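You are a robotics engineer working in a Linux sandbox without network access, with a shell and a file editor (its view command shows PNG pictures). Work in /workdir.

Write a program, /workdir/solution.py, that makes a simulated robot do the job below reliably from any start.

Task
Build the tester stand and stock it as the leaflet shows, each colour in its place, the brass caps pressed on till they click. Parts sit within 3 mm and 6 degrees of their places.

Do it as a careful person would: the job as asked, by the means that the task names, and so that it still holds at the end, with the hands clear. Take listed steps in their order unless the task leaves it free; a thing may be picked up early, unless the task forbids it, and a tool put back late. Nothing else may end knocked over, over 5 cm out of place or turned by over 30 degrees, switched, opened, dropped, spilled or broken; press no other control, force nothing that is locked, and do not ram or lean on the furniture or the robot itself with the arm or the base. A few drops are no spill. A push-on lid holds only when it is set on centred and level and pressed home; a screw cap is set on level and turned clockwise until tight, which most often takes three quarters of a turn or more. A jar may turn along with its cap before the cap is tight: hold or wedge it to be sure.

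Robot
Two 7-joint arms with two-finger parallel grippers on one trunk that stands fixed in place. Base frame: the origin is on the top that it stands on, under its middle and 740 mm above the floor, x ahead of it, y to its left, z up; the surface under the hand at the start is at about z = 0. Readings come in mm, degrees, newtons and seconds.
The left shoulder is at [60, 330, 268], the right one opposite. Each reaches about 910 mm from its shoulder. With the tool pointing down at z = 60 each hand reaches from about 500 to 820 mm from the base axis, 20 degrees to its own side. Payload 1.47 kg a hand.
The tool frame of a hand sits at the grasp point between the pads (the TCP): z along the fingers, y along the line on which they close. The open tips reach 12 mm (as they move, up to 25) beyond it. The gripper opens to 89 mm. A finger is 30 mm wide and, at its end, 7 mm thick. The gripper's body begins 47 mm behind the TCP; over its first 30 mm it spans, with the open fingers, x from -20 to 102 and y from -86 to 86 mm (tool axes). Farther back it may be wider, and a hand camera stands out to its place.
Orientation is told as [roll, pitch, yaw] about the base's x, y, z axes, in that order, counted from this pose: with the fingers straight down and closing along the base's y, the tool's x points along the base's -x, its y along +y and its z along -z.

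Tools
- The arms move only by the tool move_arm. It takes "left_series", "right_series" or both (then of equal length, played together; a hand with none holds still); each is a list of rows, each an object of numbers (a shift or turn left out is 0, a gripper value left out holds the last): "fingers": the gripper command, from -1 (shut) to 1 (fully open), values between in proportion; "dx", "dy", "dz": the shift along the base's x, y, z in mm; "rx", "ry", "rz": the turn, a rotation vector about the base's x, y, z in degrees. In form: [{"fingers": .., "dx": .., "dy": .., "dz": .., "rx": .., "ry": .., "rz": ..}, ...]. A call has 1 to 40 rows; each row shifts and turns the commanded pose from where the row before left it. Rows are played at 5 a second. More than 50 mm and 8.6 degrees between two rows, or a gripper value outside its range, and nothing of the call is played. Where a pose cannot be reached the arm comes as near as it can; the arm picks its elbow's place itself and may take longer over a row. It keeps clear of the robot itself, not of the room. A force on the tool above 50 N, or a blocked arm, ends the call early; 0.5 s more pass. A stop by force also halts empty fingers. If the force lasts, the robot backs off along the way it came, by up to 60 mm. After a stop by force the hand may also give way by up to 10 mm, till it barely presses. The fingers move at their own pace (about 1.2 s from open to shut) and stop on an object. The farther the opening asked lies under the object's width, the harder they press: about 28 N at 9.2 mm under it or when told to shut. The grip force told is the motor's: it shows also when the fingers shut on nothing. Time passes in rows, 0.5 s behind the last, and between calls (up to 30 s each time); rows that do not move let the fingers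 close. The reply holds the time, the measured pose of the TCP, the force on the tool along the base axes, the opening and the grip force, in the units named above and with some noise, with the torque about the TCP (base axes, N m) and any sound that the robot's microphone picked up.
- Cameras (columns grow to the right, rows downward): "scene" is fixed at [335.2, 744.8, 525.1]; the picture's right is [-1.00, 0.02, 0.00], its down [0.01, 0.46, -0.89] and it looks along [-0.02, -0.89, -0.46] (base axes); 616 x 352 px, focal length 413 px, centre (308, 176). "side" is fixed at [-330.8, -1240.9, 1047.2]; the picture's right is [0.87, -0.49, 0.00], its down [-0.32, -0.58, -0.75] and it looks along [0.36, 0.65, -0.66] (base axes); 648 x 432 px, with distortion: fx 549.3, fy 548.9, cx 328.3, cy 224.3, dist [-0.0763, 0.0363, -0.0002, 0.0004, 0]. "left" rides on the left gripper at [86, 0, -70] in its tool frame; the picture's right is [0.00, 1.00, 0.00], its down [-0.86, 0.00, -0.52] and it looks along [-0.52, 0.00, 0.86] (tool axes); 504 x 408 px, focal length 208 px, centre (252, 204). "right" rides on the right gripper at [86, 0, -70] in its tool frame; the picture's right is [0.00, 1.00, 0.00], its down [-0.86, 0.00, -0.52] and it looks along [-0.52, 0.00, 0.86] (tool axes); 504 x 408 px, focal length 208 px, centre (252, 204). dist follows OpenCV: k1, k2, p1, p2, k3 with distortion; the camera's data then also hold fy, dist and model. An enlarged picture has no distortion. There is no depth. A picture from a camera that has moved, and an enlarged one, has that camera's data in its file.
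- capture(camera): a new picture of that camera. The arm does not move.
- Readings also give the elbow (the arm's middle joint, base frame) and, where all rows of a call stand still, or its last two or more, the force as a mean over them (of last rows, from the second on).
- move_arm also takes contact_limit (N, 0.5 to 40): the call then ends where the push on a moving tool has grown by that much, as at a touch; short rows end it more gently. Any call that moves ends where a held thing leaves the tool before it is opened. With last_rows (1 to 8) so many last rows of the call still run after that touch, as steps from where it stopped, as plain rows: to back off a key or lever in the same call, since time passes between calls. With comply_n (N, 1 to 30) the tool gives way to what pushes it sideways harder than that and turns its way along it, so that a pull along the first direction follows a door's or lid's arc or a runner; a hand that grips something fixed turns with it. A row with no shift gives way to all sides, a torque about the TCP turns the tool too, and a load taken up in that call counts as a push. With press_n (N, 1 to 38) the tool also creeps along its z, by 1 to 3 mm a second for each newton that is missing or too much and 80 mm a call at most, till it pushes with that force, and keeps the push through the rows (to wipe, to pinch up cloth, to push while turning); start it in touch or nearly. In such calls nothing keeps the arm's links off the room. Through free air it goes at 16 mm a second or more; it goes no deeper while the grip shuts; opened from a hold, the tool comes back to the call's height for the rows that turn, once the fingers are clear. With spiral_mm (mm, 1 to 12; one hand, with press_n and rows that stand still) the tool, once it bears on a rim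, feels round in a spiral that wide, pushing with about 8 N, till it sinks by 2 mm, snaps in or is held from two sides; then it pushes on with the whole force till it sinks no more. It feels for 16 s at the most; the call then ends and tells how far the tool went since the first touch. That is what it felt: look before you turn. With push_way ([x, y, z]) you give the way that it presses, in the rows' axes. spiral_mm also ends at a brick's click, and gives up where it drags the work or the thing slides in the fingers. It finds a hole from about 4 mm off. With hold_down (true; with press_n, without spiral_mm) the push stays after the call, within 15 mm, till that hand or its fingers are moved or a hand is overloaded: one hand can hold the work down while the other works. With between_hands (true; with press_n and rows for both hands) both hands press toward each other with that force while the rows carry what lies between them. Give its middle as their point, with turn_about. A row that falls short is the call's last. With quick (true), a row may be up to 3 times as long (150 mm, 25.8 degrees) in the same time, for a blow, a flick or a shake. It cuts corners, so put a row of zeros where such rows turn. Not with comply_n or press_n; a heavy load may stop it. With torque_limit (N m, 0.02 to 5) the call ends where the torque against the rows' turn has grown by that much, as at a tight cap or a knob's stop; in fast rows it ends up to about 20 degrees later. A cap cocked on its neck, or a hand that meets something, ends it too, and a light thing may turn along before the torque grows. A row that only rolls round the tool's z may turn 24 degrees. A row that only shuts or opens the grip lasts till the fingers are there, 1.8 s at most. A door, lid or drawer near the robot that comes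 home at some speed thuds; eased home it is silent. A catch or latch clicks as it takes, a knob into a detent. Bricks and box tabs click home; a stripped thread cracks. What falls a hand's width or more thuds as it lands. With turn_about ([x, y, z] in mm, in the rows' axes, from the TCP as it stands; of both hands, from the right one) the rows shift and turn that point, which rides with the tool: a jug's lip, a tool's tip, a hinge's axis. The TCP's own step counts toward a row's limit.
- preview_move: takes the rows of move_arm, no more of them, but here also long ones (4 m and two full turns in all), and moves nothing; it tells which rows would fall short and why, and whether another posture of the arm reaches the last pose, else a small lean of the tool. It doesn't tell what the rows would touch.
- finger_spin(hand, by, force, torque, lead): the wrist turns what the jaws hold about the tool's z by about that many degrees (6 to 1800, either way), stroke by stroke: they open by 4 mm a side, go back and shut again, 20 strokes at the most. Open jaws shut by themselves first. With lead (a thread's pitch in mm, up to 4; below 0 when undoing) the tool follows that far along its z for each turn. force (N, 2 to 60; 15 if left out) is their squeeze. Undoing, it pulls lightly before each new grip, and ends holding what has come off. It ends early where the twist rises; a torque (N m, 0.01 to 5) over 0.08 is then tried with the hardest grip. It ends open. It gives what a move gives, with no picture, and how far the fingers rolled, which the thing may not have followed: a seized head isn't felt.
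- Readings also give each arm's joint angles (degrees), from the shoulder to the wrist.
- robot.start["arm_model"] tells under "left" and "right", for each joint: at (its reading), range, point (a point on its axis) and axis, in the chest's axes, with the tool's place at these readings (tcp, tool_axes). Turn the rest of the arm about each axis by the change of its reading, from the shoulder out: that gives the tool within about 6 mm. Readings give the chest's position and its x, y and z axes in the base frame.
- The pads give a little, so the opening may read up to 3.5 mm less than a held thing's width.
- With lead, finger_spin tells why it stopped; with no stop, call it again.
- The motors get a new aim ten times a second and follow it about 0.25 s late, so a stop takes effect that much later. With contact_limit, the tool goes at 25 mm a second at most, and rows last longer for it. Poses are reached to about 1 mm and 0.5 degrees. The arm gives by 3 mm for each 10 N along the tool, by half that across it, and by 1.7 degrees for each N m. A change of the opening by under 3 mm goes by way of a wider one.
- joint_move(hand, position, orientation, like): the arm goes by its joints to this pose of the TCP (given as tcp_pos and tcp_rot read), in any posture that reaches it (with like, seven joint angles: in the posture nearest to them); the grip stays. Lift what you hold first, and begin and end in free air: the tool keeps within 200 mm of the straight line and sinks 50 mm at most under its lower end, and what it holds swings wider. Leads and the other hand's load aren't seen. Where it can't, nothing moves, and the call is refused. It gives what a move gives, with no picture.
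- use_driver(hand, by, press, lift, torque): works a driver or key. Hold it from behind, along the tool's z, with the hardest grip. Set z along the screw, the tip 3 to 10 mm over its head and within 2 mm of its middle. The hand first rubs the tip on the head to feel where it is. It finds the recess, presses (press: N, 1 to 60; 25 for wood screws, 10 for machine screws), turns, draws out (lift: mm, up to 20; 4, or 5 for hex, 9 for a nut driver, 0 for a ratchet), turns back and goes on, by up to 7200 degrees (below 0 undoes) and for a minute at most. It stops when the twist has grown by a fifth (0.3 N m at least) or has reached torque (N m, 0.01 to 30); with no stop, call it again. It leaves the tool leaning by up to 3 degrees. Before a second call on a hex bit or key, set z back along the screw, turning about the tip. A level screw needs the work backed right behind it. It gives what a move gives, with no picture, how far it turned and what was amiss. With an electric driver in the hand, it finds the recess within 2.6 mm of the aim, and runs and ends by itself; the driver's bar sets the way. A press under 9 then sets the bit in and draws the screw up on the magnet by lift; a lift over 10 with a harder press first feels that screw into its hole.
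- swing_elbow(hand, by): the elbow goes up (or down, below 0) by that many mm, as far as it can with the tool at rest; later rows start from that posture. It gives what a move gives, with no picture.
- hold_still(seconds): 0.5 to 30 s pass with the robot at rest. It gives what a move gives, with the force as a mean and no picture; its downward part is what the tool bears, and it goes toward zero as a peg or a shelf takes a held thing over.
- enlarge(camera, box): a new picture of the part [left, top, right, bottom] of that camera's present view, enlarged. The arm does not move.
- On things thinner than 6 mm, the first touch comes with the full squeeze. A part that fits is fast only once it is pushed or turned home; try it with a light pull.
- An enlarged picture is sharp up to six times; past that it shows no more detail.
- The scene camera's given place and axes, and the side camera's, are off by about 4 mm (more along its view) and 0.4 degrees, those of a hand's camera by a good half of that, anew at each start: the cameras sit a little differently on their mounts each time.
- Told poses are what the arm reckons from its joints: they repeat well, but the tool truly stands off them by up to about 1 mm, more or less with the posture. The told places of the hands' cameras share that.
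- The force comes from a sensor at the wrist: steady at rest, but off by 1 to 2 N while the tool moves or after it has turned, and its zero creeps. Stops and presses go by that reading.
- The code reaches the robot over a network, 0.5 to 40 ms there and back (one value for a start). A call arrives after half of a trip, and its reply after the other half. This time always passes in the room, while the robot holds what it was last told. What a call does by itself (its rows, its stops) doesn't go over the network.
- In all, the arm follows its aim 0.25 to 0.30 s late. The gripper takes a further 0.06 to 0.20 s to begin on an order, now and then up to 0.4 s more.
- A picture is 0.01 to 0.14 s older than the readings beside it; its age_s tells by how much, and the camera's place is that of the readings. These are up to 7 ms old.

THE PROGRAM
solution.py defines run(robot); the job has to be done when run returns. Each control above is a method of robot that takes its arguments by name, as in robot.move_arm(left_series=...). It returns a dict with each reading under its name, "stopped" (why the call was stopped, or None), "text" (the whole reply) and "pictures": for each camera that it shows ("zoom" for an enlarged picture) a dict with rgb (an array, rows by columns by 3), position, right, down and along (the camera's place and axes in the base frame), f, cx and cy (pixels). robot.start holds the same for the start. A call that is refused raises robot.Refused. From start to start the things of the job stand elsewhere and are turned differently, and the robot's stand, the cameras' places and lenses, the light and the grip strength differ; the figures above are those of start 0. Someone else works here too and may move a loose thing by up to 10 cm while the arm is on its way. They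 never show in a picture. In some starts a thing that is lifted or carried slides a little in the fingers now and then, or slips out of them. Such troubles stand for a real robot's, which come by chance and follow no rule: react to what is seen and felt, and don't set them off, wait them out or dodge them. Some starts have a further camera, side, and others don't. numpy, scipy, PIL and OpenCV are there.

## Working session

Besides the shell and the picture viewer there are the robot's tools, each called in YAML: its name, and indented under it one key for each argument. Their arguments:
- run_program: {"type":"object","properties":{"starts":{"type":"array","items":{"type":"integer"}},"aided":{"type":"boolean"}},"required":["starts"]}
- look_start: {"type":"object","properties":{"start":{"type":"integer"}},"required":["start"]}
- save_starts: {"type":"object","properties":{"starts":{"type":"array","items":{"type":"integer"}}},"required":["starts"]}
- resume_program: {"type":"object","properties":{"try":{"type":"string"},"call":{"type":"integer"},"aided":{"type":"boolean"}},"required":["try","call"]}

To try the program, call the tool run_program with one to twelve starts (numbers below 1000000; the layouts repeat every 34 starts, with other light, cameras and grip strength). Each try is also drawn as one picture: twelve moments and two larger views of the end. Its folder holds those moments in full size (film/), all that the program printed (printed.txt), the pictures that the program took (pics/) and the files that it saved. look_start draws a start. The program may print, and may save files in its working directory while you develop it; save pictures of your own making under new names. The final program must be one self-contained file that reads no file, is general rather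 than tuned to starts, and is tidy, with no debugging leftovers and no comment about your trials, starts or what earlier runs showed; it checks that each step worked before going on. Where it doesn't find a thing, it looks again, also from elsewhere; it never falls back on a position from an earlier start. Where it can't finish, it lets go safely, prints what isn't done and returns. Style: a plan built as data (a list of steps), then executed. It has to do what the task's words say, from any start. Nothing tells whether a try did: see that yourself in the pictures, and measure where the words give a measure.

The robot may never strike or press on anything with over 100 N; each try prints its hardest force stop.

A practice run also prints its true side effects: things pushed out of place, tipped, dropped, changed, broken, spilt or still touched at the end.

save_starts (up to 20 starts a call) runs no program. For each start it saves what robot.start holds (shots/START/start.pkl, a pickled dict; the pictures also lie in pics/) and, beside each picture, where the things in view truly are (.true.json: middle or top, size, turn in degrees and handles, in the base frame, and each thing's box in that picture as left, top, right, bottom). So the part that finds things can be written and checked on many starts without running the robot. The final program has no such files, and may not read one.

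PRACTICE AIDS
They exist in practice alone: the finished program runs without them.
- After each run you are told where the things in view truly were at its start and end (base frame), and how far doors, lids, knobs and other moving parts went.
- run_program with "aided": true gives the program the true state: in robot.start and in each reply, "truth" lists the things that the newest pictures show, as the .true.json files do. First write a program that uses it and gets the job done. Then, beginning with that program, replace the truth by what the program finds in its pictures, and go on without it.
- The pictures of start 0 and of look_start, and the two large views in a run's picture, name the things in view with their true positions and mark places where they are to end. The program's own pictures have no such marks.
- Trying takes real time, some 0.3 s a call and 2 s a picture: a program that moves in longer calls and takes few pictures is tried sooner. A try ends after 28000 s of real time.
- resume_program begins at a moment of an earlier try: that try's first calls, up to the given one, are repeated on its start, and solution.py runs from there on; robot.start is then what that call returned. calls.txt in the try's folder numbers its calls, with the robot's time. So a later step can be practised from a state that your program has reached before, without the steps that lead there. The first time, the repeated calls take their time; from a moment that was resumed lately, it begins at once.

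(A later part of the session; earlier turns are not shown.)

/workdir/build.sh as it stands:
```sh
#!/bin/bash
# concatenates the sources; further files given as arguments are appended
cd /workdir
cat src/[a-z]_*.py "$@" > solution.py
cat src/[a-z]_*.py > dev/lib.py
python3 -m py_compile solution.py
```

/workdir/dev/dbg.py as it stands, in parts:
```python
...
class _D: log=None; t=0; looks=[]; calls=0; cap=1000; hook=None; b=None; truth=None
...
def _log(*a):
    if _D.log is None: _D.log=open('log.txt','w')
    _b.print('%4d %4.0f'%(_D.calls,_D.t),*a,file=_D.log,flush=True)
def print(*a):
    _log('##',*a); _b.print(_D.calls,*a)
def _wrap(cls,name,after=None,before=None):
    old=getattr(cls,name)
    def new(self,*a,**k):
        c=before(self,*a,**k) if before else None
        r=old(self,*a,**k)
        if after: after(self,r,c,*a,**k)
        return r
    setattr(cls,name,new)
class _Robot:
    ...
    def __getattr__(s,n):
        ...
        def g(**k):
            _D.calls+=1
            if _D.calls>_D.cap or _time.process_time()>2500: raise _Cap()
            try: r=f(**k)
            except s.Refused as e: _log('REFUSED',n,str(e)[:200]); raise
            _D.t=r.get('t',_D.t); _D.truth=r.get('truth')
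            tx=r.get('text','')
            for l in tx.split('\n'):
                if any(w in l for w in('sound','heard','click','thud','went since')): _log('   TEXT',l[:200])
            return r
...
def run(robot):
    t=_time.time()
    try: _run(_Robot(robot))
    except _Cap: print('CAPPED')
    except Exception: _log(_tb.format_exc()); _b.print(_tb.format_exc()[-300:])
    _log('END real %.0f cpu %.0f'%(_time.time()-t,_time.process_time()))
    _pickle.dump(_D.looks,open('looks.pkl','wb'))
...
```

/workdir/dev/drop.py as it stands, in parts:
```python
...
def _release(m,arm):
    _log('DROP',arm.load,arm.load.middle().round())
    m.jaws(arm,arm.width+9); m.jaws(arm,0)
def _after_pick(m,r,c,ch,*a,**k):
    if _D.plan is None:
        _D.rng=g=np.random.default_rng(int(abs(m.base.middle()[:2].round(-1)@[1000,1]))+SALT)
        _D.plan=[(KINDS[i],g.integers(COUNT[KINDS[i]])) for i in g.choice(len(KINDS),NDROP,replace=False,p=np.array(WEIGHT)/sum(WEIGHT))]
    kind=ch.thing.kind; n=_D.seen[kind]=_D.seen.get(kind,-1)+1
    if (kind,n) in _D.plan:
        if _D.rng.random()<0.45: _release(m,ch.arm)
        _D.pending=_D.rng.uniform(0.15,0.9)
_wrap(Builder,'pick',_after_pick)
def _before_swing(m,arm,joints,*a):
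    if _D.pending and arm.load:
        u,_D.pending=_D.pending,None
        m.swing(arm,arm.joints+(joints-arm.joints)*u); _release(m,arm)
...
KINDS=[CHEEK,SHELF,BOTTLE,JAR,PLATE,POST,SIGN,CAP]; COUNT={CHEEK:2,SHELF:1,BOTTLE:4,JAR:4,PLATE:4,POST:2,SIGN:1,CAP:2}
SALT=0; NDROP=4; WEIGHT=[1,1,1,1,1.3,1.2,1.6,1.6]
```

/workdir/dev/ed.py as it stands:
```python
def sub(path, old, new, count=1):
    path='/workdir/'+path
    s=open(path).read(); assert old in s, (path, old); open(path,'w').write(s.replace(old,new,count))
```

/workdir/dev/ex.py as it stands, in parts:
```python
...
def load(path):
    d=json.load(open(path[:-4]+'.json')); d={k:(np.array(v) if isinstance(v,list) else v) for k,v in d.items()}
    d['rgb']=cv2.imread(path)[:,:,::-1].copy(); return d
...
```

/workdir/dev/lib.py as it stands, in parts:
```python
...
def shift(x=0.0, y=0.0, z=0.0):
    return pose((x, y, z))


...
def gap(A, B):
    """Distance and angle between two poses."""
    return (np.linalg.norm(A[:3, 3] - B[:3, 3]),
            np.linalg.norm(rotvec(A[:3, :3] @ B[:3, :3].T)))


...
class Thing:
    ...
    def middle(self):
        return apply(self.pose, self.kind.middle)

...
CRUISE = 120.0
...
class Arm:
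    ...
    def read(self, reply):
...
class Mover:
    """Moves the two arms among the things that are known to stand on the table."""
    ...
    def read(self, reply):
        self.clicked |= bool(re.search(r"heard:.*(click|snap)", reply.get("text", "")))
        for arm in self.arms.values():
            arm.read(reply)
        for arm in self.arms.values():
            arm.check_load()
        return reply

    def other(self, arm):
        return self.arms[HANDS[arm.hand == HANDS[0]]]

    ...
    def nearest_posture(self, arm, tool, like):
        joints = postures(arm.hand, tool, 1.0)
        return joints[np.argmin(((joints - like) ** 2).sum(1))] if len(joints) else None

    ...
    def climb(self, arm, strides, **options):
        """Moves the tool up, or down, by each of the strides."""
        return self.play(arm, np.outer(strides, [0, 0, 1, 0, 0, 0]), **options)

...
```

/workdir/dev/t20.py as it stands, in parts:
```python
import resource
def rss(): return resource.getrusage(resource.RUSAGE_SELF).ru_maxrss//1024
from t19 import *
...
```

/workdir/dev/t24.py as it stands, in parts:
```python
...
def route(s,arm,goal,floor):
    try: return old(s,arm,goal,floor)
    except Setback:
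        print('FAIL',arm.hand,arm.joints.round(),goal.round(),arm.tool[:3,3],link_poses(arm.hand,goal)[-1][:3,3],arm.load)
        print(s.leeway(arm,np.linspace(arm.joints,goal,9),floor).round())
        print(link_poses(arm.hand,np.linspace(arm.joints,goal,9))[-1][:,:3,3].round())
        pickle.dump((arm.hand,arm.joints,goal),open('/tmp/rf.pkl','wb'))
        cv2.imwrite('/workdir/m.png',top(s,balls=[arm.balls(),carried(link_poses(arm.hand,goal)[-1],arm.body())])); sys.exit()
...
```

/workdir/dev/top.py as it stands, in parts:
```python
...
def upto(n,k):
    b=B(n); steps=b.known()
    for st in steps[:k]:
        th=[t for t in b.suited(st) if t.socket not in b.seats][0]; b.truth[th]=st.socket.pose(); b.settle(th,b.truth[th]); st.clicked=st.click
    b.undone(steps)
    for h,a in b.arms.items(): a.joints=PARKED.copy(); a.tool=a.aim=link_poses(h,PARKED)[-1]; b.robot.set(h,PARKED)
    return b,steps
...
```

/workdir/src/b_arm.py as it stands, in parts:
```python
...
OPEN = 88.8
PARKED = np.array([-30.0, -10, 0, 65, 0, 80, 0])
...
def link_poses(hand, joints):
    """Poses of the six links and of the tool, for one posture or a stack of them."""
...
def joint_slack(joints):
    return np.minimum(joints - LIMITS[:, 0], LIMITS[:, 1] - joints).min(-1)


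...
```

View /workdir/m.png

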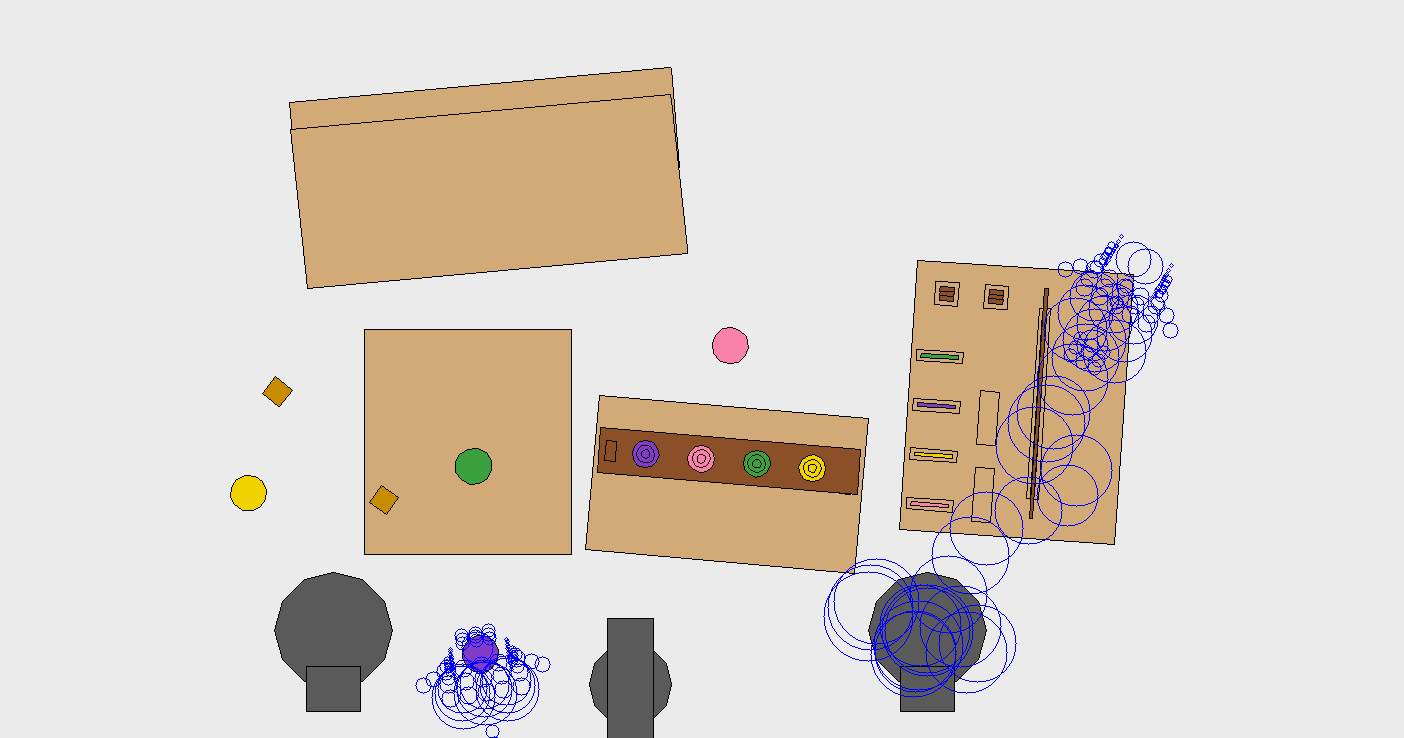

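```bash
cd /workdir/dev && cat > t25.py <<'E'
from top import *
b,steps=upto(3,7); hand,q0,goal=pickle.load(open('/tmp/rf.pkl','rb')); arm=b.arms[hand]
def test(name):
    ok=[];t=time.process_time()
    for s in range(8):
        b.random=np.random.default_rng(s)
        try: r=b.route(arm,goal,CRUISE); ok.append(len(r))
        except Setback: ok.append('X')
    print(name,ok,'%.1fs'%((time.process_time()-t)/8))
test('old')
def stop(self, arm, goal, count):
    out, line = [PARKED], np.linspace(arm.joints, goal, 5)
    tools = link_poses(arm.hand, line)[-1]
    tools[:, :3, 3] = np.linspace(tools[0, :3, 3], tools[-1, :3, 3], 5)
    for tool, like in zip(tools, line):
        out += [self.nearest_posture(arm, shift(z=lift) @ tool, like) for lift in (20, 50, 85, 130, 170, 260)]
    out = [joints for joints in out if joints is not None]
    pool=np.array(out + [arm.joints, goal]*W)
    pairs = pool[self.random.integers(len(pool), size=(2, count))]
    share = self.random.random((count, 1))**P
    scatter = self.random.normal(size=(count, 7)) * self.random.uniform(0, 40, (count, 1))
    mixed = pairs[0] * share + pairs[1] * (1 - share) + scatter
    return np.vstack([out, mixed[joint_slack(mixed) > 4]])
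Mover.stopovers=stop
for W,P in ((1,1),(6,2),(10,3)): test((W,P))
E
python3 t25.py
```

```text
old ['X', 'X', 'X', 'X', 3, 'X', 'X', 'X'] 6.7s
(1, 1) ['X', 'X', 'X', 'X', 3, 'X', 'X', 'X'] 6.8s
(6, 2) ['X', 3, 3, 'X', 3, 'X', 'X', 'X'] 4.8s
(10, 3) ['X', 'X', 'X', 3, 'X', 'X', 'X', 'X'] 5.7s
```

```bash
cd /workdir/dev && python3 - <<'E'
from ed import sub
sub('dev/dbg.py',"""_log('END real %.0f cpu %.0f'%(_time.time()-t,_time.process_time()))""","""import resource
    _log('END real %.0f cpu %.0f rss %d'%(_time.time()-t,_time.process_time(),resource.getrusage(0).ru_maxrss//1024))""")
sub('dev/dbg.py',"""            _D.t=r.get('t',_D.t); _D.truth=r.get('truth')
""","""            _D.t=r.get('t',_D.t); _D.truth=r.get('truth')
            if r.get('stopped') and 'changed by as much' not in r['stopped']: _log('   STOPPED',n,r['stopped'][:200])
""")
s=open('drop.py').read()
a=s.index('def _after_pick'); b=s.index('def _before_swing')
s=s[:a]+'''def _after_clasp(m,r,c,ch,*a,**k):
    if not r or m.other(ch.arm).width<OPEN-1 and gap(m.other(ch.arm).tool,ch.arm.tool)[0]<300: return
    if _D.plan is None:
        _D.rng=g=np.random.default_rng(int(abs(m.base.middle()[:2].round(-1)@[1000,1]))+SALT)
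        _D.plan=[(KINDS[i],g.integers(COUNT[KINDS[i]])) for i in g.choice(len(KINDS),NDROP,replace=False,p=np.array(WEIGHT)/sum(WEIGHT))]
    kind=ch.thing.kind; n=_D.seen[kind]=_D.seen.get(kind,-1)+1
    if (kind,n) in _D.plan:
        if _D.rng.random()<0.75:
            m.climb(ch.arm,[_D.rng.uniform(25,110)/5]*5); _release(m,ch.arm)
        _D.pending=_D.rng.uniform(0.1,0.8)
_wrap(Builder,'clasp',_after_clasp)
'''+s[b:]
s=s.replace('SALT=0','SALT=1')
open('drop.py','w').write(s)
E
cd /workdir && ./build.sh dev/dbg.py dev/drop.py
```

```text
(no output)
```

run_program:
  starts: [68,69,70,71,72,73,75,77,79,80,86,87]
  aided: true

```text
start 68: the program ran to its end; ended at 1082 s after 650 calls; force stops 0; side effects: none; picture: runs/032_start68/film.png
truly, at the start (base frame, mm): tester stand base middle [292.0, -267.0, 13.0], turned -7.0 degrees; shelf cheek middle [235.0, -494.0, 49.0], turned -91.0 degrees; forked post middle [455.0, -499.0, 120.0], turned -91.0 degrees; shelf cheek middle [320.0, -496.0, 49.0], turned -91.0 degrees; forked post middle [456.0, -444.0, 120.0], turned -91.0 degrees; bottle shelf middle [274.0, -683.0, 16.0], turned 28.0 degrees; header sign middle [339.0, -551.0, 35.0], turned -1.0 degrees; purple serum tester middle [267.0, 249.0, 48.0], turned 44.0 degrees; purple cream tester middle [311.0, -96.0, 20.0], turned 43.0 degrees; purple name plate middle [331.0, -438.0, 26.0], turned -91.0 degrees; pink serum tester middle [337.0, 105.0, 57.0], turned -32.0 degrees; pink cream tester middle [261.0, -15.0, 29.0], turned -43.0 degrees; pink name plate middle [221.0, -435.0, 26.0], turned -91.0 degrees; green serum tester middle [442.0, -114.0, 48.0], turned 42.0 degrees; green cream tester middle [405.0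, 253.0, 20.0], turned 35.0 degrees; green name plate middle [386.0, -439.0, 26.0], turned -91.0 degrees
truly, at the end (base frame, mm): tester stand base middle [292.0, -267.0, 13.0], turned -7.0 degrees; shelf cheek middle [164.0, -225.0, 50.0], turned -7.0 degrees; forked post middle [409.0, -210.0, 121.0], turned -6.0 degrees; shelf cheek middle [426.0, -256.0, 50.0], turned 173.0 degrees; forked post middle [191.0, -185.0, 121.0], turned 174.0 degrees; bottle shelf middle [296.0, -240.0, 80.0], turned -7.0 degrees; header sign middle [301.0, -197.0, 192.0], turned 173.0 degrees; purple serum tester middle [204.0, -229.0, 123.0], turned 167.0 degrees; purple cream tester middle [195.0, -288.0, 30.0], turned 5.0 degrees; purple name plate middle [192.0, -328.0, 27.0], turned -7.0 degrees; pink serum tester middle [265.0, -237.0, 123.0], turned -166.0 degrees; pink cream tester middle [258.0, -295.0, 30.0], turned -123.0 degrees; pink name plate middle [253.0, -335.0, 27.0], turned 174.0 degrees; green serum tester middle [327.0, -244.0, 123.0], turned 31.0 degrees; green cream tester middle [319.0, -302.0, 30.0], turned 96.0 degrees; green name plate middle [315.0, -342.0, 27.0], turned -7.0 degrees
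81 cheek at +132 mm: the cheek slipped out of the fingers
227 green serum bottle at +31 mm: the green serum bottle slipped out of the fingers
498 forked post at +110 mm: the forked post slipped out of the fingers
568 brass cap at -110 mm: the brass cap slipped out of the fingers
650 The stand is built and stocked.

start 69: the program ran to its end; ended at 1179 s after 651 calls; force stops 0; side effects: none; picture: runs/032_start69/film.png
truly, at the start (base frame, mm): tester stand base middle [280.0, -220.0, 13.0], turned -90.0 degrees; shelf cheek middle [240.0, -495.0, 49.0], turned -90.0 degrees; forked post middle [460.0, -495.0, 120.0], turned -90.0 degrees; shelf cheek middle [325.0, -495.0, 49.0], turned -90.0 degrees; forked post middle [460.0, -440.0, 120.0], turned -90.0 degrees; bottle shelf middle [402.0, -681.0, 16.0], turned 14.0 degrees; header sign middle [345.0, -550.0, 35.0], turned 0.0 degrees; purple serum tester middle [117.0, 65.0, 48.0], turned -59.0 degrees; purple cream tester middle [142.0, -38.0, 20.0], turned 125.0 degrees; purple name plate middle [335.0, -437.0, 26.0], turned -90.0 degrees; pink serum tester middle [330.0, 288.0, 48.0], turned -73.0 degrees; pink cream tester middle [406.0, -26.0, 29.0], turned -19.0 degrees; pink name plate middle [225.0, -437.0, 26.0], turned -90.0 degrees; green serum tester middle [66.0, -88.0, 48.0], turned 1.0 degrees; green cream tester middle [347.0, 157.0, 29.0], turned -104.0 degrees; green name plate middle [390.0, -437.0, 26.0], turned -90.0 degrees
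truly, at the end (base frame, mm): tester stand base middle [280.0, -220.0, 13.0], turned -90.0 degrees; shelf cheek middle [307.0, -352.0, 50.0], turned -90.0 degrees; forked post middle [460.0, -495.0, 120.0], turned -90.0 degrees; shelf cheek middle [306.0, -88.0, 50.0], turned -90.0 degrees; forked post middle [460.0, -440.0, 120.0], turned -90.0 degrees; bottle shelf middle [306.0, -220.0, 80.0], turned -90.0 degrees; header sign middle [345.0, -550.0, 35.0], turned 0.0 degrees; purple serum tester middle [306.0, -127.0, 123.0], turned 73.0 degrees; purple cream tester middle [249.0, -127.0, 30.0], turned 167.0 degrees; purple name plate middle [208.0, -127.0, 27.0], turned -90.0 degrees; pink serum tester middle [307.0, -189.0, 123.0], turned -17.0 degrees; pink cream tester middle [249.0, -189.0, 30.0], turned 177.0 degrees; pink name plate middle [208.0, -189.0, 27.0], turned 90.0 degrees; green serum tester middle [307.0, -251.0, 123.0], turned -115.0 degrees; green cream tester middle [249.0, -251.0, 30.0], turned -106.0 degrees; green name plate middle [418.0, -398.0, 9.0], turned -86.0 degrees
102 shelf at +0 mm: the shelf slipped out of the fingers
208 green serum bottle at +31 mm: the green serum bottle slipped out of the fingers
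377 purple name plate at -93 mm: the purple name plate slipped out of the fingers
450 green name plate at +31 mm: the green name plate slipped out of the fingers
464 green name plate at +31 mm: there is no way to take the part
477 green name plate at +31 mm: there is no way to take the part
533 green name plate at +31 mm: there is no way to take the part
545 green name plate at +31 mm: there is no way to take the part
559 green name plate at +31 mm: there is no way to take the part
588 green name plate at +31 mm: there is no way to take the part
602 green name plate at +31 mm: there is no way to take the part
616 green name plate at +31 mm: there is no way to take the part
647 green name plate at +31 mm: there is no way to take the part
651 Not done: green name plate at +31 mm; forked post at -110 mm; forked post at +110 mm; header sign at +0 mm; brass cap at -110 mm; brass cap at +110 mm

start 70: the program ran to its end; ended at 1265 s after 759 calls; force stops 0; side effects: none; picture: runs/032_start70/film.png
truly, at the start (base frame, mm): tester stand base middle [415.0, -183.0, 13.0], turned 179.0 degrees; shelf cheek middle [240.0, -395.0, 49.0], turned -90.0 degrees; forked post middle [460.0, -395.0, 120.0], turned -90.0 degrees; shelf cheek middle [325.0, -395.0, 49.0], turned -90.0 degrees; forked post middle [460.0, -340.0, 120.0], turned -90.0 degrees; bottle shelf middle [378.0, -636.0, 10.0], turned -26.0 degrees; header sign middle [345.0, -450.0, 35.0], turned 0.0 degrees; purple serum tester middle [211.0, 158.0, 57.0], turned 77.0 degrees; purple cream tester middle [118.0, 193.0, 20.0], turned -121.0 degrees; purple name plate middle [335.0, -337.0, 26.0], turned -90.0 degrees; pink serum tester middle [234.0, 262.0, 57.0], turned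 72.0 degrees; pink cream tester middle [132.0, -61.0, 20.0], turned 107.0 degrees; pink name plate middle [225.0, -337.0, 26.0], turned -90.0 degrees; green serum tester middle [191.0, 90.0, 57.0], turned -29.0 degrees; green cream tester middle [429.0, 144.0, 29.0], turned 85.0 degrees; green name plate middle [390.0, -337.0, 26.0], turned -90.0 degrees
truly, at the end (base frame, mm): tester stand base middle [415.0, -183.0, 13.0], turned 179.0 degrees; shelf cheek middle [283.0, -206.0, 50.0], turned -1.0 degrees; forked post middle [524.0, -256.0, 121.0], turned -1.0 degrees; shelf cheek middle [547.0, -211.0, 50.0], turned -1.0 degrees; forked post middle [304.0, -251.0, 121.0], turned 179.0 degrees; bottle shelf middle [416.0, -209.0, 80.0], turned -1.0 degrees; header sign middle [414.0, -253.0, 192.0], turned -1.0 degrees; purple serum tester middle [509.0, -211.0, 123.0], turned 29.0 degrees; purple cream tester middle [509.0, -153.0, 30.0], turned 66.0 degrees; purple name plate middle [510.0, -113.0, 27.0], turned -1.0 degrees; pink serum tester middle [446.0, -210.0, 123.0], turned 10.0 degrees; pink cream tester middle [447.0, -152.0, 30.0], turned 169.0 degrees; pink name plate middle [448.0, -112.0, 27.0], turned -1.0 degrees; green serum tester middle [384.0, -209.0, 123.0], turned -39.0 degrees; green cream tester middle [386.0, -150.0, 30.0], turned -151.0 degrees; green name plate middle [386.0, -110.0, 27.0], turned 179.0 degrees
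80 cheek at +132 mm: the cheek slipped out of the fingers
127 shelf at +0 mm: the shelf slipped out of the fingers
217 green serum bottle at +31 mm: the green serum bottle slipped out of the fingers
261 yellow serum bottle at +93 mm: the yellow serum bottle slipped out of the fingers
349 green cream jar at +31 mm: the green cream jar slipped out of the fingers
564 forked post at +110 mm: the forked post slipped out of the fingers
580 forked post at +110 mm: the forked post is not where it was
759 The stand is built and stocked.

start 71: the program ran to its end; ended at 535 s after 229 calls; force stops 0; side effects: none; picture: runs/032_start71/film.png
truly, at the start (base frame, mm): tester stand base middle [222.0, -107.0, 13.0], turned -95.0 degrees; shelf cheek middle [211.0, -392.0, 49.0], turned -94.0 degrees; forked post middle [430.0, -407.0, 120.0], turned -94.0 degrees; shelf cheek middle [296.0, -398.0, 49.0], turned -94.0 degrees; forked post middle [434.0, -352.0, 120.0], turned -94.0 degrees; bottle shelf middle [214.0, -515.0, 19.0], turned -5.0 degrees; header sign middle [312.0, -454.0, 35.0], turned -4.0 degrees; purple serum tester middle [155.0, 196.0, 57.0], turned 148.0 degrees; purple cream tester middle [34.0, 166.0, 20.0], turned -25.0 degrees; purple name plate middle [310.0, -341.0, 26.0], turned -94.0 degrees; pink serum tester middle [418.0, 354.0, 15.0], turned -180.0 degrees; pink cream tester middle [377.0, -112.0, 20.0], turned -4.0 degrees; pink name plate middle [200.0, -333.0, 26.0], turned -94.0 degrees; green serum tester middle [438.0, -185.0, 48.0], turned 103.0 degrees; green cream tester middle [243.0, 174.0, 29.0], turned 143.0 degrees; green name plate middle [364.0, -344.0, 26.0], turned -94.0 degrees
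truly, at the end (base frame, mm): tester stand base middle [222.0, -107.0, 13.0], turned -95.0 degrees; shelf cheek middle [215.0, -290.0, 12.0], turned 87.0 degrees; forked post middle [430.0, -411.0, 120.0], turned -93.0 degrees; shelf cheek middle [260.0, 22.0, 50.0], turned 85.0 degrees; forked post middle [433.0, -356.0, 120.0], turned -93.0 degrees; bottle shelf middle [216.0, -523.0, 19.0], turned -4.0 degrees; header sign middle [313.0, -460.0, 35.0], turned -3.0 degrees; purple serum tester middle [155.0, 196.0, 57.0], turned 148.0 degrees; purple cream tester middle [34.0, 166.0, 20.0], turned -25.0 degrees; purple name plate middle [308.0, -347.0, 26.0], turned -93.0 degrees; pink serum tester middle [418.0, 354.0, 15.0], turned -180.0 degrees; pink cream tester middle [377.0, -112.0, 20.0], turned -4.0 degrees; pink name plate middle [560.0, -274.0, 17.0], turned 45.0 degrees; green serum tester middle [438.0, -185.0, 48.0], turned 103.0 degrees; green cream tester middle [243.0, 174.0, 29.0], turned 143.0 degrees; green name plate middle [363.0, -349.0, 26.0], turned -93.0 degrees
79 cheek at +132 mm: the cheek slipped out of the fingers
96 cheek at +132 mm: the jaws missed the pink name plate
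120 cheek at +132 mm: the cheek has moved
141 cheek at +132 mm: there is no way to take the part
151 cheek at +132 mm: there is no way to take the part
161 cheek at +132 mm: there is no way to take the part
192 cheek at +132 mm: there is no way to take the part
202 cheek at +132 mm: there is no way to take the part
212 cheek at +132 mm: there is no way to take the part
229 Not done: cheek at +132 mm; shelf at +0 mm; purple serum bottle at -93 mm; pink serum bottle at -31 mm; green serum bottle at +31 mm; yellow serum bottle at +93 mm; purple cream jar at -93 mm; pink cream jar at -31 mm; green cream jar at +31 mm; yellow cream jar at +93 mm; purple name plate at -93 mm; pink name plate at -31 mm; green name plate at +31 mm; yellow name plate at +93 mm; forked post at -110 mm; forked post at +110 mm; header sign at +0 mm; brass cap at -110 mm; brass cap at +110 mm

start 72: the program ran to its end; ended at 1213 s after 740 calls; force stops 0; side effects: none; picture: runs/032_start72/film.png
truly, at the start (base frame, mm): tester stand base middle [228.0, -71.0, 13.0], turned -92.0 degrees; shelf cheek middle [194.0, -343.0, 49.0], turned -95.0 degrees; forked post middle [413.0, -361.0, 120.0], turned -95.0 degrees; shelf cheek middle [279.0, -350.0, 49.0], turned -95.0 degrees; forked post middle [418.0, -306.0, 120.0], turned -95.0 degrees; bottle shelf middle [283.0, -575.0, 15.0], turned 21.0 degrees; header sign middle [294.0, -406.0, 35.0], turned -5.0 degrees; purple serum tester middle [274.0, 229.0, 57.0], turned 162.0 degrees; purple cream tester middle [92.0, 76.0, 20.0], turned -3.0 degrees; purple name plate middle [294.0, -293.0, 26.0], turned -95.0 degrees; pink serum tester middle [334.0, 334.0, 57.0], turned 19.0 degrees; pink cream tester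 middle [270.0, 304.0, 29.0], turned 79.0 degrees; pink name plate middle [184.0, -284.0, 26.0], turned -95.0 degrees; green serum tester middle [348.0, 173.0, 57.0], turned 92.0 degrees; green cream tester middle [196.0, 302.0, 29.0], turned -160.0 degrees; green name plate middle [348.0, -297.0, 26.0], turned -95.0 degrees
truly, at the end (base frame, mm): tester stand base middle [228.0, -71.0, 13.0], turned -92.0 degrees; shelf cheek middle [251.0, -204.0, 50.0], turned -92.0 degrees; forked post middle [301.0, 36.0, 121.0], turned -92.0 degrees; shelf cheek middle [258.0, 60.0, 50.0], turned 88.0 degrees; forked post middle [295.0, -184.0, 121.0], turned -92.0 degrees; bottle shelf middle [255.0, -72.0, 80.0], turned -92.0 degrees; header sign middle [299.0, -73.0, 192.0], turned -92.0 degrees; purple serum tester middle [258.0, 21.0, 123.0], turned -82.0 degrees; purple cream tester middle [200.0, 23.0, 30.0], turned -32.0 degrees; purple name plate middle [159.0, 23.0, 27.0], turned 88.0 degrees; pink serum tester middle [256.0, -41.0, 123.0], turned 81.0 degrees; pink cream tester middle [197.0, -39.0, 30.0], turned -65.0 degrees; pink name plate middle [157.0, -38.0, 27.0], turned 88.0 degrees; green serum tester middle [255.0, -104.0, 123.0], turned -127.0 degrees; green cream tester middle [195.0, -101.0, 30.0], turned -9.0 degrees; green name plate middle [155.0, -101.0, 27.0], turned -91.0 degrees
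100 shelf at +0 mm: the shelf slipped out of the fingers
339 purple name plate at -93 mm: the purple name plate slipped out of the fingers
496 forked post at -110 mm: the forked post slipped out of the fingers
594 brass cap at -110 mm: the brass cap slipped out of the fingers
632 brass cap at +110 mm: the brass cap is not where it was
654 brass cap at +110 mm: the brass cap has moved
661 brass cap at +110 mm: the brass cap has moved
685 brass cap at +110 mm: the brass cap has moved
740 The stand is built and stocked.

start 73: the program ran to its end; ended at 2090 s after 1350 calls; force stops 0; side effects: tester sign is still touched; picture: runs/032_start73/film.png
truly, at the start (base frame, mm): tester stand base middle [262.0, -122.0, 13.0], turned -90.0 degrees; shelf cheek middle [240.0, -395.0, 49.0], turned -90.0 degrees; forked post middle [460.0, -395.0, 120.0], turned -90.0 degrees; shelf cheek middle [325.0, -395.0, 49.0], turned -90.0 degrees; forked post middle [460.0, -340.0, 120.0], turned -90.0 degrees; bottle shelf middle [377.0, -566.0, 17.0], turned -24.0 degrees; header sign middle [345.0, -450.0, 35.0], turned 0.0 degrees; purple serum tester middle [328.0, 198.0, 57.0], turned 125.0 degrees; purple cream tester middle [225.0, 415.0, 20.0], turned -7.0 degrees; purple name plate middle [335.0, -337.0, 26.0], turned -90.0 degrees; pink serum tester middle [352.0, 357.0, 48.0], turned 72.0 degrees; pink cream tester middle [367.0, 95.0, 29.0], turned -115.0 degrees; pink name plate middle [225.0, -337.0, 26.0], turned -90.0 degrees; green serum tester middle [561.0, -167.0, 48.0], turned 38.0 degrees; green cream tester middle [139.0, 75.0, 20.0], turned -162.0 degrees; green name plate middle [390.0, -337.0, 26.0], turned -90.0 degrees
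truly, at the end (base frame, mm): tester stand base middle [262.0, -122.0, 13.0], turned -90.0 degrees; shelf cheek middle [289.0, -253.0, 50.0], turned 90.0 degrees; forked post middle [330.0, -12.0, 121.0], turned -90.0 degrees; shelf cheek middle [287.0, 11.0, 50.0], turned 90.0 degrees; forked post middle [333.0, -233.0, 121.0], turned -90.0 degrees; bottle shelf middle [288.0, -121.0, 80.0], turned 90.0 degrees; header sign middle [331.0, -123.0, 222.0], turned 91.0 degrees; purple serum tester middle [288.0, -28.0, 123.0], turned -128.0 degrees; purple cream tester middle [229.0, -29.0, 30.0], turned 155.0 degrees; purple name plate middle [189.0, -29.0, 27.0], turned 90.0 degrees; pink serum tester middle [288.0, -90.0, 123.0], turned 157.0 degrees; pink cream tester middle [229.0, -91.0, 30.0], turned 49.0 degrees; pink name plate middle [189.0, -91.0, 27.0], turned 90.0 degrees; green serum tester middle [289.0, -152.0, 123.0], turned -177.0 degrees; green cream tester middle [230.0, -153.0, 30.0], turned 49.0 degrees; green name plate middle [190.0, -153.0, 27.0], turned -90.0 degrees
55 cheek at -132 mm: the cheek slipped out of the fingers
264 pink cream jar at -31 mm: the pink cream jar slipped out of the fingers
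488 forked post at +110 mm: the forked post slipped out of the fingers
506 forked post at +110 mm: the forked post slipped out of the fingers
518 forked post at +110 mm: the forked post has moved
541 forked post at +110 mm: the forked post has moved
548 forked post at +110 mm: the forked post has moved
555 forked post at +110 mm: the forked post has moved
580 forked post at +110 mm: the forked post has moved
588 forked post at +110 mm: the forked post has moved
814 header sign at +0 mm: the header sign does not go in
1029 header sign at +0 mm: the header sign does not go in
1234 header sign at +0 mm: the header sign does not go in
1351 CAPPED

start 75: the program ran to its end; ended at 1237 s after 717 calls; force stops 0; side effects: none; picture: runs/032_start75/film.png
truly, at the start (base frame, mm): tester stand base middle [219.0, -110.0, 13.0], turned 8.0 degrees; shelf cheek middle [234.0, -394.0, 49.0], turned -91.0 degrees; forked post middle [454.0, -399.0, 120.0], turned -91.0 degrees; shelf cheek middle [319.0, -396.0, 49.0], turned -91.0 degrees; forked post middle [455.0, -344.0, 120.0], turned -91.0 degrees; bottle shelf middle [382.0, -543.0, 19.0], turned -165.0 degrees; header sign middle [338.0, -451.0, 35.0], turned -1.0 degrees; purple serum tester middle [495.0, 190.0, 39.0], turned -91.0 degrees; purple cream tester middle [357.0, 68.0, 29.0], turned 9.0 degrees; purple name plate middle [330.0, -338.0, 26.0], turned -91.0 degrees; pink serum tester middle [378.0, 135.0, 57.0], turned 76.0 degrees; pink cream tester middle [523.0, -121.0, 20.0], turned 49.0 degrees; pink name plate middle [220.0, -335.0, 26.0], turned -91.0 degrees; green serum tester middle [424.0, -18.0, 48.0], turned 121.0 degrees; green cream tester middle [343.0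, 344.0, 20.0], turned 110.0 degrees; green name plate middle [385.0, -339.0, 26.0], turned -91.0 degrees
truly, at the end (base frame, mm): tester stand base middle [219.0, -110.0, 13.0], turned 8.0 degrees; shelf cheek middle [347.0, -67.0, 50.0], turned -172.0 degrees; forked post middle [318.0, -26.0, 121.0], turned -172.0 degrees; shelf cheek middle [85.0, -103.0, 50.0], turned 8.0 degrees; forked post middle [100.0, -56.0, 121.0], turned -172.0 degrees; bottle shelf middle [216.0, -85.0, 80.0], turned -172.0 degrees; header sign middle [331.0, -100.0, 52.0], turned 11.0 degrees; purple serum tester middle [124.0, -98.0, 123.0], turned 107.0 degrees; purple cream tester middle [132.0, -154.0, 30.0], turned 20.0 degrees; purple name plate middle [137.0, -194.0, 27.0], turned -172.0 degrees; pink serum tester middle [186.0, -89.0, 123.0], turned -180.0 degrees; pink cream tester middle [192.0, -146.0, 30.0], turned -104.0 degrees; pink name plate middle [198.0, -185.0, 27.0], turned -172.0 degrees; green serum tester middle [246.0, -81.0, 123.0], turned 138.0 degrees; green cream tester middle [255.0, -138.0, 30.0], turned 45.0 degrees; green name plate middle [260.0, -178.0, 27.0], turned 8.0 degrees
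77 cheek at +132 mm: the cheek slipped out of the fingers
172 purple serum bottle at -93 mm: the hand does not get down to the purple serum bottle
315 pink cream jar at -31 mm: the pink cream jar slipped out of the fingers
558 header sign at +0 mm: the header sign slipped out of the fingers
570 header sign at +0 mm: there is no way to take the part
582 header sign at +0 mm: there is no way to take the part
609 header sign at +0 mm: there is no way to take the part
621 header sign at +0 mm: there is no way to take the part
633 header sign at +0 mm: there is no way to take the part
661 header sign at +0 mm: there is no way to take the part
673 header sign at +0 mm: there is no way to take the part
685 header sign at +0 mm: there is no way to take the part
714 header sign at +0 mm: there is no way to take the part
717 Not done: header sign at +0 mm; brass cap at -110 mm; brass cap at +110 mm

start 77: the program ran to its end; ended at 1126 s after 679 calls; force stops 0; side effects: none; picture: runs/032_start77/film.png
truly, at the start (base frame, mm): tester stand base middle [276.0, -108.0, 13.0], turned -90.0 degrees; shelf cheek middle [240.0, -395.0, 49.0], turned -90.0 degrees; forked post middle [460.0, -395.0, 120.0], turned -90.0 degrees; shelf cheek middle [325.0, -395.0, 49.0], turned -90.0 degrees; forked post middle [460.0, -340.0, 120.0], turned -90.0 degrees; bottle shelf middle [311.0, -556.0, 17.0], turned 10.0 degrees; header sign middle [345.0, -450.0, 35.0], turned 0.0 degrees; purple serum tester middle [542.0, -120.0, 48.0], turned -170.0 degrees; purple cream tester middle [276.0, 359.0, 20.0], turned 49.0 degrees; purple name plate middle [335.0, -337.0, 26.0], turned -90.0 degrees; pink serum tester middle [364.0, 369.0, 15.0], turned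 -175.0 degrees; pink cream tester middle [46.0, 88.0, 20.0], turned -21.0 degrees; pink name plate middle [225.0, -337.0, 26.0], turned -90.0 degrees; green serum tester middle [317.0, 205.0, 57.0], turned -65.0 degrees; green cream tester middle [439.0, 20.0, 20.0], turned -129.0 degrees; green name plate middle [390.0, -337.0, 26.0], turned -90.0 degrees
truly, at the end (base frame, mm): tester stand base middle [276.0, -108.0, 13.0], turned -90.0 degrees; shelf cheek middle [301.0, -241.0, 50.0], turned 90.0 degrees; forked post middle [346.0, 1.0, 121.0], turned -91.0 degrees; shelf cheek middle [303.0, 24.0, 50.0], turned -90.0 degrees; forked post middle [345.0, -218.0, 121.0], turned 89.0 degrees; bottle shelf middle [302.0, -109.0, 80.0], turned -90.0 degrees; header sign middle [346.0, -108.0, 192.0], turned -90.0 degrees; purple serum tester middle [303.0, -15.0, 123.0], turned -48.0 degrees; purple cream tester middle [244.0, -15.0, 30.0], turned -67.0 degrees; purple name plate middle [204.0, -14.0, 27.0], turned 89.0 degrees; pink serum tester middle [302.0, -77.0, 123.0], turned -123.0 degrees; pink cream tester middle [244.0, -77.0, 30.0], turned 134.0 degrees; pink name plate middle [204.0, -76.0, 27.0], turned 90.0 degrees; green serum tester middle [303.0, -140.0, 123.0], turned -134.0 degrees; green cream tester middle [243.0, -139.0, 30.0], turned 76.0 degrees; green name plate middle [204.0, -138.0, 27.0], turned -91.0 degrees
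189 green serum bottle at +31 mm: the green serum bottle slipped out of the fingers
343 yellow cream jar at +93 mm: the yellow cream jar slipped out of the fingers
534 header sign at +0 mm: the header sign slipped out of the fingers
633 brass cap at +110 mm: the brass cap slipped out of the fingers
679 The stand is built and stocked.

start 79: the program ran to its end; ended at 1128 s after 677 calls; force stops 0; side effects: none; picture: runs/032_start79/film.png
truly, at the start (base frame, mm): tester stand base middle [506.0, -273.0, 13.0], turned -9.0 degrees; shelf cheek middle [237.0, -498.0, 49.0], turned -89.0 degrees; forked post middle [457.0, -494.0, 120.0], turned -89.0 degrees; shelf cheek middle [322.0, -497.0, 49.0], turned -89.0 degrees; forked post middle [456.0, -439.0, 120.0], turned -89.0 degrees; bottle shelf middle [240.0, -691.0, 15.0], turned -28.0 degrees; header sign middle [343.0, -551.0, 35.0], turned 1.0 degrees; purple serum tester middle [396.0, 86.0, 57.0], turned 14.0 degrees; purple cream tester middle [148.0, 81.0, 20.0], turned -19.0 degrees; purple name plate middle [331.0, -439.0, 26.0], turned -89.0 degrees; pink serum tester middle [485.0, 171.0, 43.0], turned -24.0 degrees; pink cream tester middle [154.0, -131.0, 20.0], turned -139.0 degrees; pink name plate middle [221.0, -441.0, 26.0], turned -89.0 degrees; green serum tester middle [249.0, 138.0, 57.0], turned -123.0 degrees; green cream tester middle [364.0, 140.0, 29.0], turned 12.0 degrees; green name plate middle [386.0, -437.0, 26.0], turned -89.0 degrees
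truly, at the end (base frame, mm): tester stand base middle [506.0, -273.0, 13.0], turned -9.0 degrees; shelf cheek middle [641.0, -269.0, 50.0], turned 171.0 degrees; forked post middle [626.0, -222.0, 121.0], turned -9.0 degrees; shelf cheek middle [380.0, -227.0, 50.0], turned -9.0 degrees; forked post middle [409.0, -187.0, 121.0], turned -9.0 degrees; bottle shelf middle [511.0, -248.0, 80.0], turned 171.0 degrees; header sign middle [518.0, -204.0, 192.0], turned 171.0 degrees; purple serum tester middle [419.0, -233.0, 123.0], turned -117.0 degrees; purple cream tester middle [409.0, -291.0, 30.0], turned 161.0 degrees; purple name plate middle [403.0, -330.0, 27.0], turned -9.0 degrees; pink serum tester middle [481.0, -243.0, 123.0], turned -126.0 degrees; pink cream tester middle [471.0, -300.0, 30.0], turned 54.0 degrees; pink name plate middle [465.0, -340.0, 27.0], turned -9.0 degrees; green serum tester middle [542.0, -253.0, 123.0], turned -145.0 degrees; green cream tester middle [532.0, -310.0, 30.0], turned -110.0 degrees; green name plate middle [526.0, -350.0, 27.0], turned -9.0 degrees
55 cheek at -132 mm: the cheek slipped out of the fingers
222 green serum bottle at +31 mm: the green serum bottle slipped out of the fingers
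508 forked post at +110 mm: the forked post slipped out of the fingers
554 header sign at +0 mm: the header sign slipped out of the fingers
677 The stand is built and stocked.

start 80: the program ran to its end; ended at 1239 s after 699 calls; force stops 0; side effects: none; picture: runs/032_start80/film.png
truly, at the start (base frame, mm): tester stand base middle [237.0, -28.0, 13.0], turned 139.0 degrees; shelf cheek middle [240.0, -295.0, 49.0], turned -90.0 degrees; forked post middle [460.0, -295.0, 120.0], turned -90.0 degrees; shelf cheek middle [325.0, -295.0, 49.0], turned -90.0 degrees; forked post middle [460.0, -240.0, 120.0], turned -90.0 degrees; bottle shelf middle [285.0, -482.0, 15.0], turned -168.0 degrees; header sign middle [345.0, -350.0, 35.0], turned 0.0 degrees; purple serum tester middle [398.0, 466.0, 48.0], turned 31.0 degrees; purple cream tester middle [208.0, 349.0, 29.0], turned -116.0 degrees; purple name plate middle [335.0, -237.0, 26.0], turned -90.0 degrees; pink serum tester middle [315.0, 279.0, 57.0], turned 172.0 degrees; pink cream tester middle [273.0, 177.0, 29.0], turned 161.0 degrees; pink name plate middle [225.0, -237.0, 26.0], turned -90.0 degrees; green serum tester middle [538.0, -19.0, 48.0], turned 112.0 degrees; green cream tester middle [282.0, 461.0, 20.0], turned -45.0 degrees; green name plate middle [390.0, -237.0, 26.0], turned -90.0 degrees
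truly, at the end (base frame, mm): tester stand base middle [237.0, -28.0, 13.0], turned 139.0 degrees; shelf cheek middle [320.0, -134.0, 50.0], turned -41.0 degrees; forked post middle [460.0, -295.0, 120.0], turned -90.0 degrees; shelf cheek middle [121.0, 39.0, 50.0], turned 139.0 degrees; forked post middle [460.0, -240.0, 120.0], turned -90.0 degrees; bottle shelf middle [221.0, -48.0, 80.0], turned 139.0 degrees; header sign middle [345.0, -350.0, 35.0], turned 0.0 degrees; purple serum tester middle [292.0, -108.0, 123.0], turned -113.0 degrees; purple cream tester middle [328.0, -64.0, 30.0], turned -60.0 degrees; purple name plate middle [355.0, -35.0, 27.0], turned 139.0 degrees; pink serum tester middle [244.0, -68.0, 123.0], turned 50.0 degrees; pink cream tester middle [282.0, -24.0, 30.0], turned -107.0 degrees; pink name plate middle [308.0, 6.0, 27.0], turned -41.0 degrees; green serum tester middle [198.0, -28.0, 123.0], turned 96.0 degrees; green cream tester middle [235.0, 16.0, 30.0], turned 25.0 degrees; green name plate middle [499.0, -101.0, 2.0], turned -135.0 degrees
53 cheek at -132 mm: the cheek slipped out of the fingers
183 purple serum bottle at -93 mm: the purple serum bottle slipped out of the fingers
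433 green name plate at +31 mm: the green name plate slipped out of the fingers
454 green name plate at +31 mm: the hand does not get down to the green name plate
474 green name plate at +31 mm: the jaws missed the green name plate
543 green name plate at +31 mm: the jaws missed the green name plate
586 green name plate at +31 mm: the jaws missed the green name plate
610 green name plate at +31 mm: the jaws missed the green name plate
649 green name plate at +31 mm: the hand does not get down to the green name plate
693 green name plate at +31 mm: the jaws missed the green name plate
699 Not done: green name plate at +31 mm; forked post at -110 mm; forked post at +110 mm; header sign at +0 mm; brass cap at -110 mm; brass cap at +110 mm

start 86: the program ran to its end; ended at 1219 s after 737 calls; force stops 0; side effects: none; picture: runs/032_start86/film.png
truly, at the start (base frame, mm): tester stand base middle [282.0, -124.0, 13.0], turned -84.0 degrees; shelf cheek middle [240.0, -395.0, 49.0], turned -90.0 degrees; forked post middle [460.0, -395.0, 120.0], turned -90.0 degrees; shelf cheek middle [325.0, -395.0, 49.0], turned -90.0 degrees; forked post middle [460.0, -340.0, 120.0], turned -90.0 degrees; bottle shelf middle [349.0, -598.0, 16.0], turned 25.0 degrees; header sign middle [345.0, -450.0, 35.0], turned 0.0 degrees; purple serum tester middle [488.0, -152.0, 48.0], turned 77.0 degrees; purple cream tester middle [401.0, 147.0, 29.0], turned 92.0 degrees; purple name plate middle [335.0, -337.0, 26.0], turned -90.0 degrees; pink serum tester middle [374.0, 243.0, 57.0], turned -56.0 degrees; pink cream tester middle [137.0, -72.0, 20.0], turned -6.0 degrees; pink name plate middle [225.0, -337.0, 26.0], turned -90.0 degrees; green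 serum tester middle [370.0, 83.0, 57.0], turned 167.0 degrees; green cream tester middle [439.0, -38.0, 20.0], turned 51.0 degrees; green name plate middle [390.0, -337.0, 26.0], turned -90.0 degrees
truly, at the end (base frame, mm): tester stand base middle [282.0, -124.0, 13.0], turned -84.0 degrees; shelf cheek middle [322.0, -252.0, 50.0], turned -84.0 degrees; forked post middle [341.0, -7.0, 121.0], turned 96.0 degrees; shelf cheek middle [295.0, 10.0, 50.0], turned 96.0 degrees; forked post middle [363.0, -227.0, 121.0], turned 96.0 degrees; bottle shelf middle [309.0, -121.0, 80.0], turned -84.0 degrees; header sign middle [352.0, -116.0, 192.0], turned -84.0 degrees; purple serum tester middle [300.0, -29.0, 123.0], turned -6.0 degrees; purple cream tester middle [242.0, -35.0, 30.0], turned 16.0 degrees; purple name plate middle [201.0, -38.0, 27.0], turned 96.0 degrees; pink serum tester middle [306.0, -90.0, 123.0], turned 153.0 degrees; pink cream tester middle [247.0, -97.0, 30.0], turned -152.0 degrees; pink name plate middle [208.0, -101.0, 27.0], turned 96.0 degrees; green serum tester middle [312.0, -152.0, 123.0], turned 174.0 degrees; green cream tester middle [254.0, -158.0, 30.0], turned -103.0 degrees; green name plate middle [214.0, -162.0, 27.0], turned -84.0 degrees
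78 cheek at +132 mm: the cheek slipped out of the fingers
189 green serum bottle at +31 mm: the green serum bottle slipped out of the fingers
321 green cream jar at +31 mm: the green cream jar slipped out of the fingers
467 yellow name plate at +93 mm: the yellow name plate slipped out of the fingers
560 header sign at +0 mm: the header sign slipped out of the fingers
650 brass cap at +110 mm: the brass cap slipped out of the fingers
737 The stand is built and stocked.

start 87: the program ran to its end; ended at 1236 s after 773 calls; force stops 0; side effects: none; picture: runs/032_start87/film.png
truly, at the start (base frame, mm): tester stand base middle [280.0, -20.0, 13.0], turned -90.0 degrees; shelf cheek middle [240.0, -295.0, 49.0], turned -90.0 degrees; forked post middle [460.0, -295.0, 120.0], turned -90.0 degrees; shelf cheek middle [325.0, -295.0, 49.0], turned -90.0 degrees; forked post middle [460.0, -240.0, 120.0], turned -90.0 degrees; bottle shelf middle [427.0, -464.0, 17.0], turned -10.0 degrees; header sign middle [345.0, -350.0, 35.0], turned 0.0 degrees; purple serum tester middle [102.0, 164.0, 48.0], turned 121.0 degrees; purple cream tester middle [297.0, 229.0, 29.0], turned -40.0 degrees; purple name plate middle [335.0, -237.0, 26.0], turned -90.0 degrees; pink serum tester middle [409.0, 255.0, 57.0], turned -174.0 degrees; pink cream tester middle [122.0, -61.0, 20.0], turned 67.0 degrees; pink name plate middle [225.0, -237.0, 26.0], turned -90.0 degrees; green serum tester middle [184.0, 446.0, 48.0], turned 81.0 degrees; green cream tester middle [218.0, 189.0, 29.0], turned -59.0 degrees; green name plate middle [390.0, -237.0, 26.0], turned -90.0 degrees
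truly, at the end (base frame, mm): tester stand base middle [280.0, -20.0, 13.0], turned -90.0 degrees; shelf cheek middle [306.0, -152.0, 50.0], turned -90.0 degrees; forked post middle [350.0, 90.0, 121.0], turned 90.0 degrees; shelf cheek middle [306.0, 112.0, 50.0], turned 90.0 degrees; forked post middle [350.0, -130.0, 121.0], turned 90.0 degrees; bottle shelf middle [307.0, -20.0, 80.0], turned 90.0 degrees; header sign middle [351.0, -19.0, 192.0], turned 90.0 degrees; purple serum tester middle [307.0, 72.0, 123.0], turned 54.0 degrees; purple cream tester middle [248.0, 73.0, 30.0], turned 134.0 degrees; purple name plate middle [208.0, 73.0, 27.0], turned -90.0 degrees; pink serum tester middle [307.0, 11.0, 123.0], turned 49.0 degrees; pink cream tester middle [249.0, 11.0, 30.0], turned -76.0 degrees; pink name plate middle [208.0, 11.0, 27.0], turned 90.0 degrees; green serum tester middle [307.0, -51.0, 123.0], turned 173.0 degrees; green cream tester middle [248.0, -52.0, 30.0], turned 131.0 degrees; green name plate middle [208.0, -51.0, 27.0], turned -90.0 degrees
106 shelf at +0 mm: the shelf slipped out of the fingers
327 yellow cream jar at +93 mm: the yellow cream jar slipped out of the fingers
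497 forked post at +110 mm: the forked post slipped out of the fingers
545 header sign at +0 mm: the header sign slipped out of the fingers
613 brass cap at +110 mm: the brass cap has moved
620 brass cap at +110 mm: the brass cap has moved
627 brass cap at +110 mm: the brass cap has moved
656 brass cap at +110 mm: the brass cap has moved
663 brass cap at +110 mm: the brass cap has moved
669 brass cap at +110 mm: the hand does not get down to the brass cap
701 brass cap at +110 mm: the brass cap slipped out of the fingers
773 The stand is built and stocked.
```

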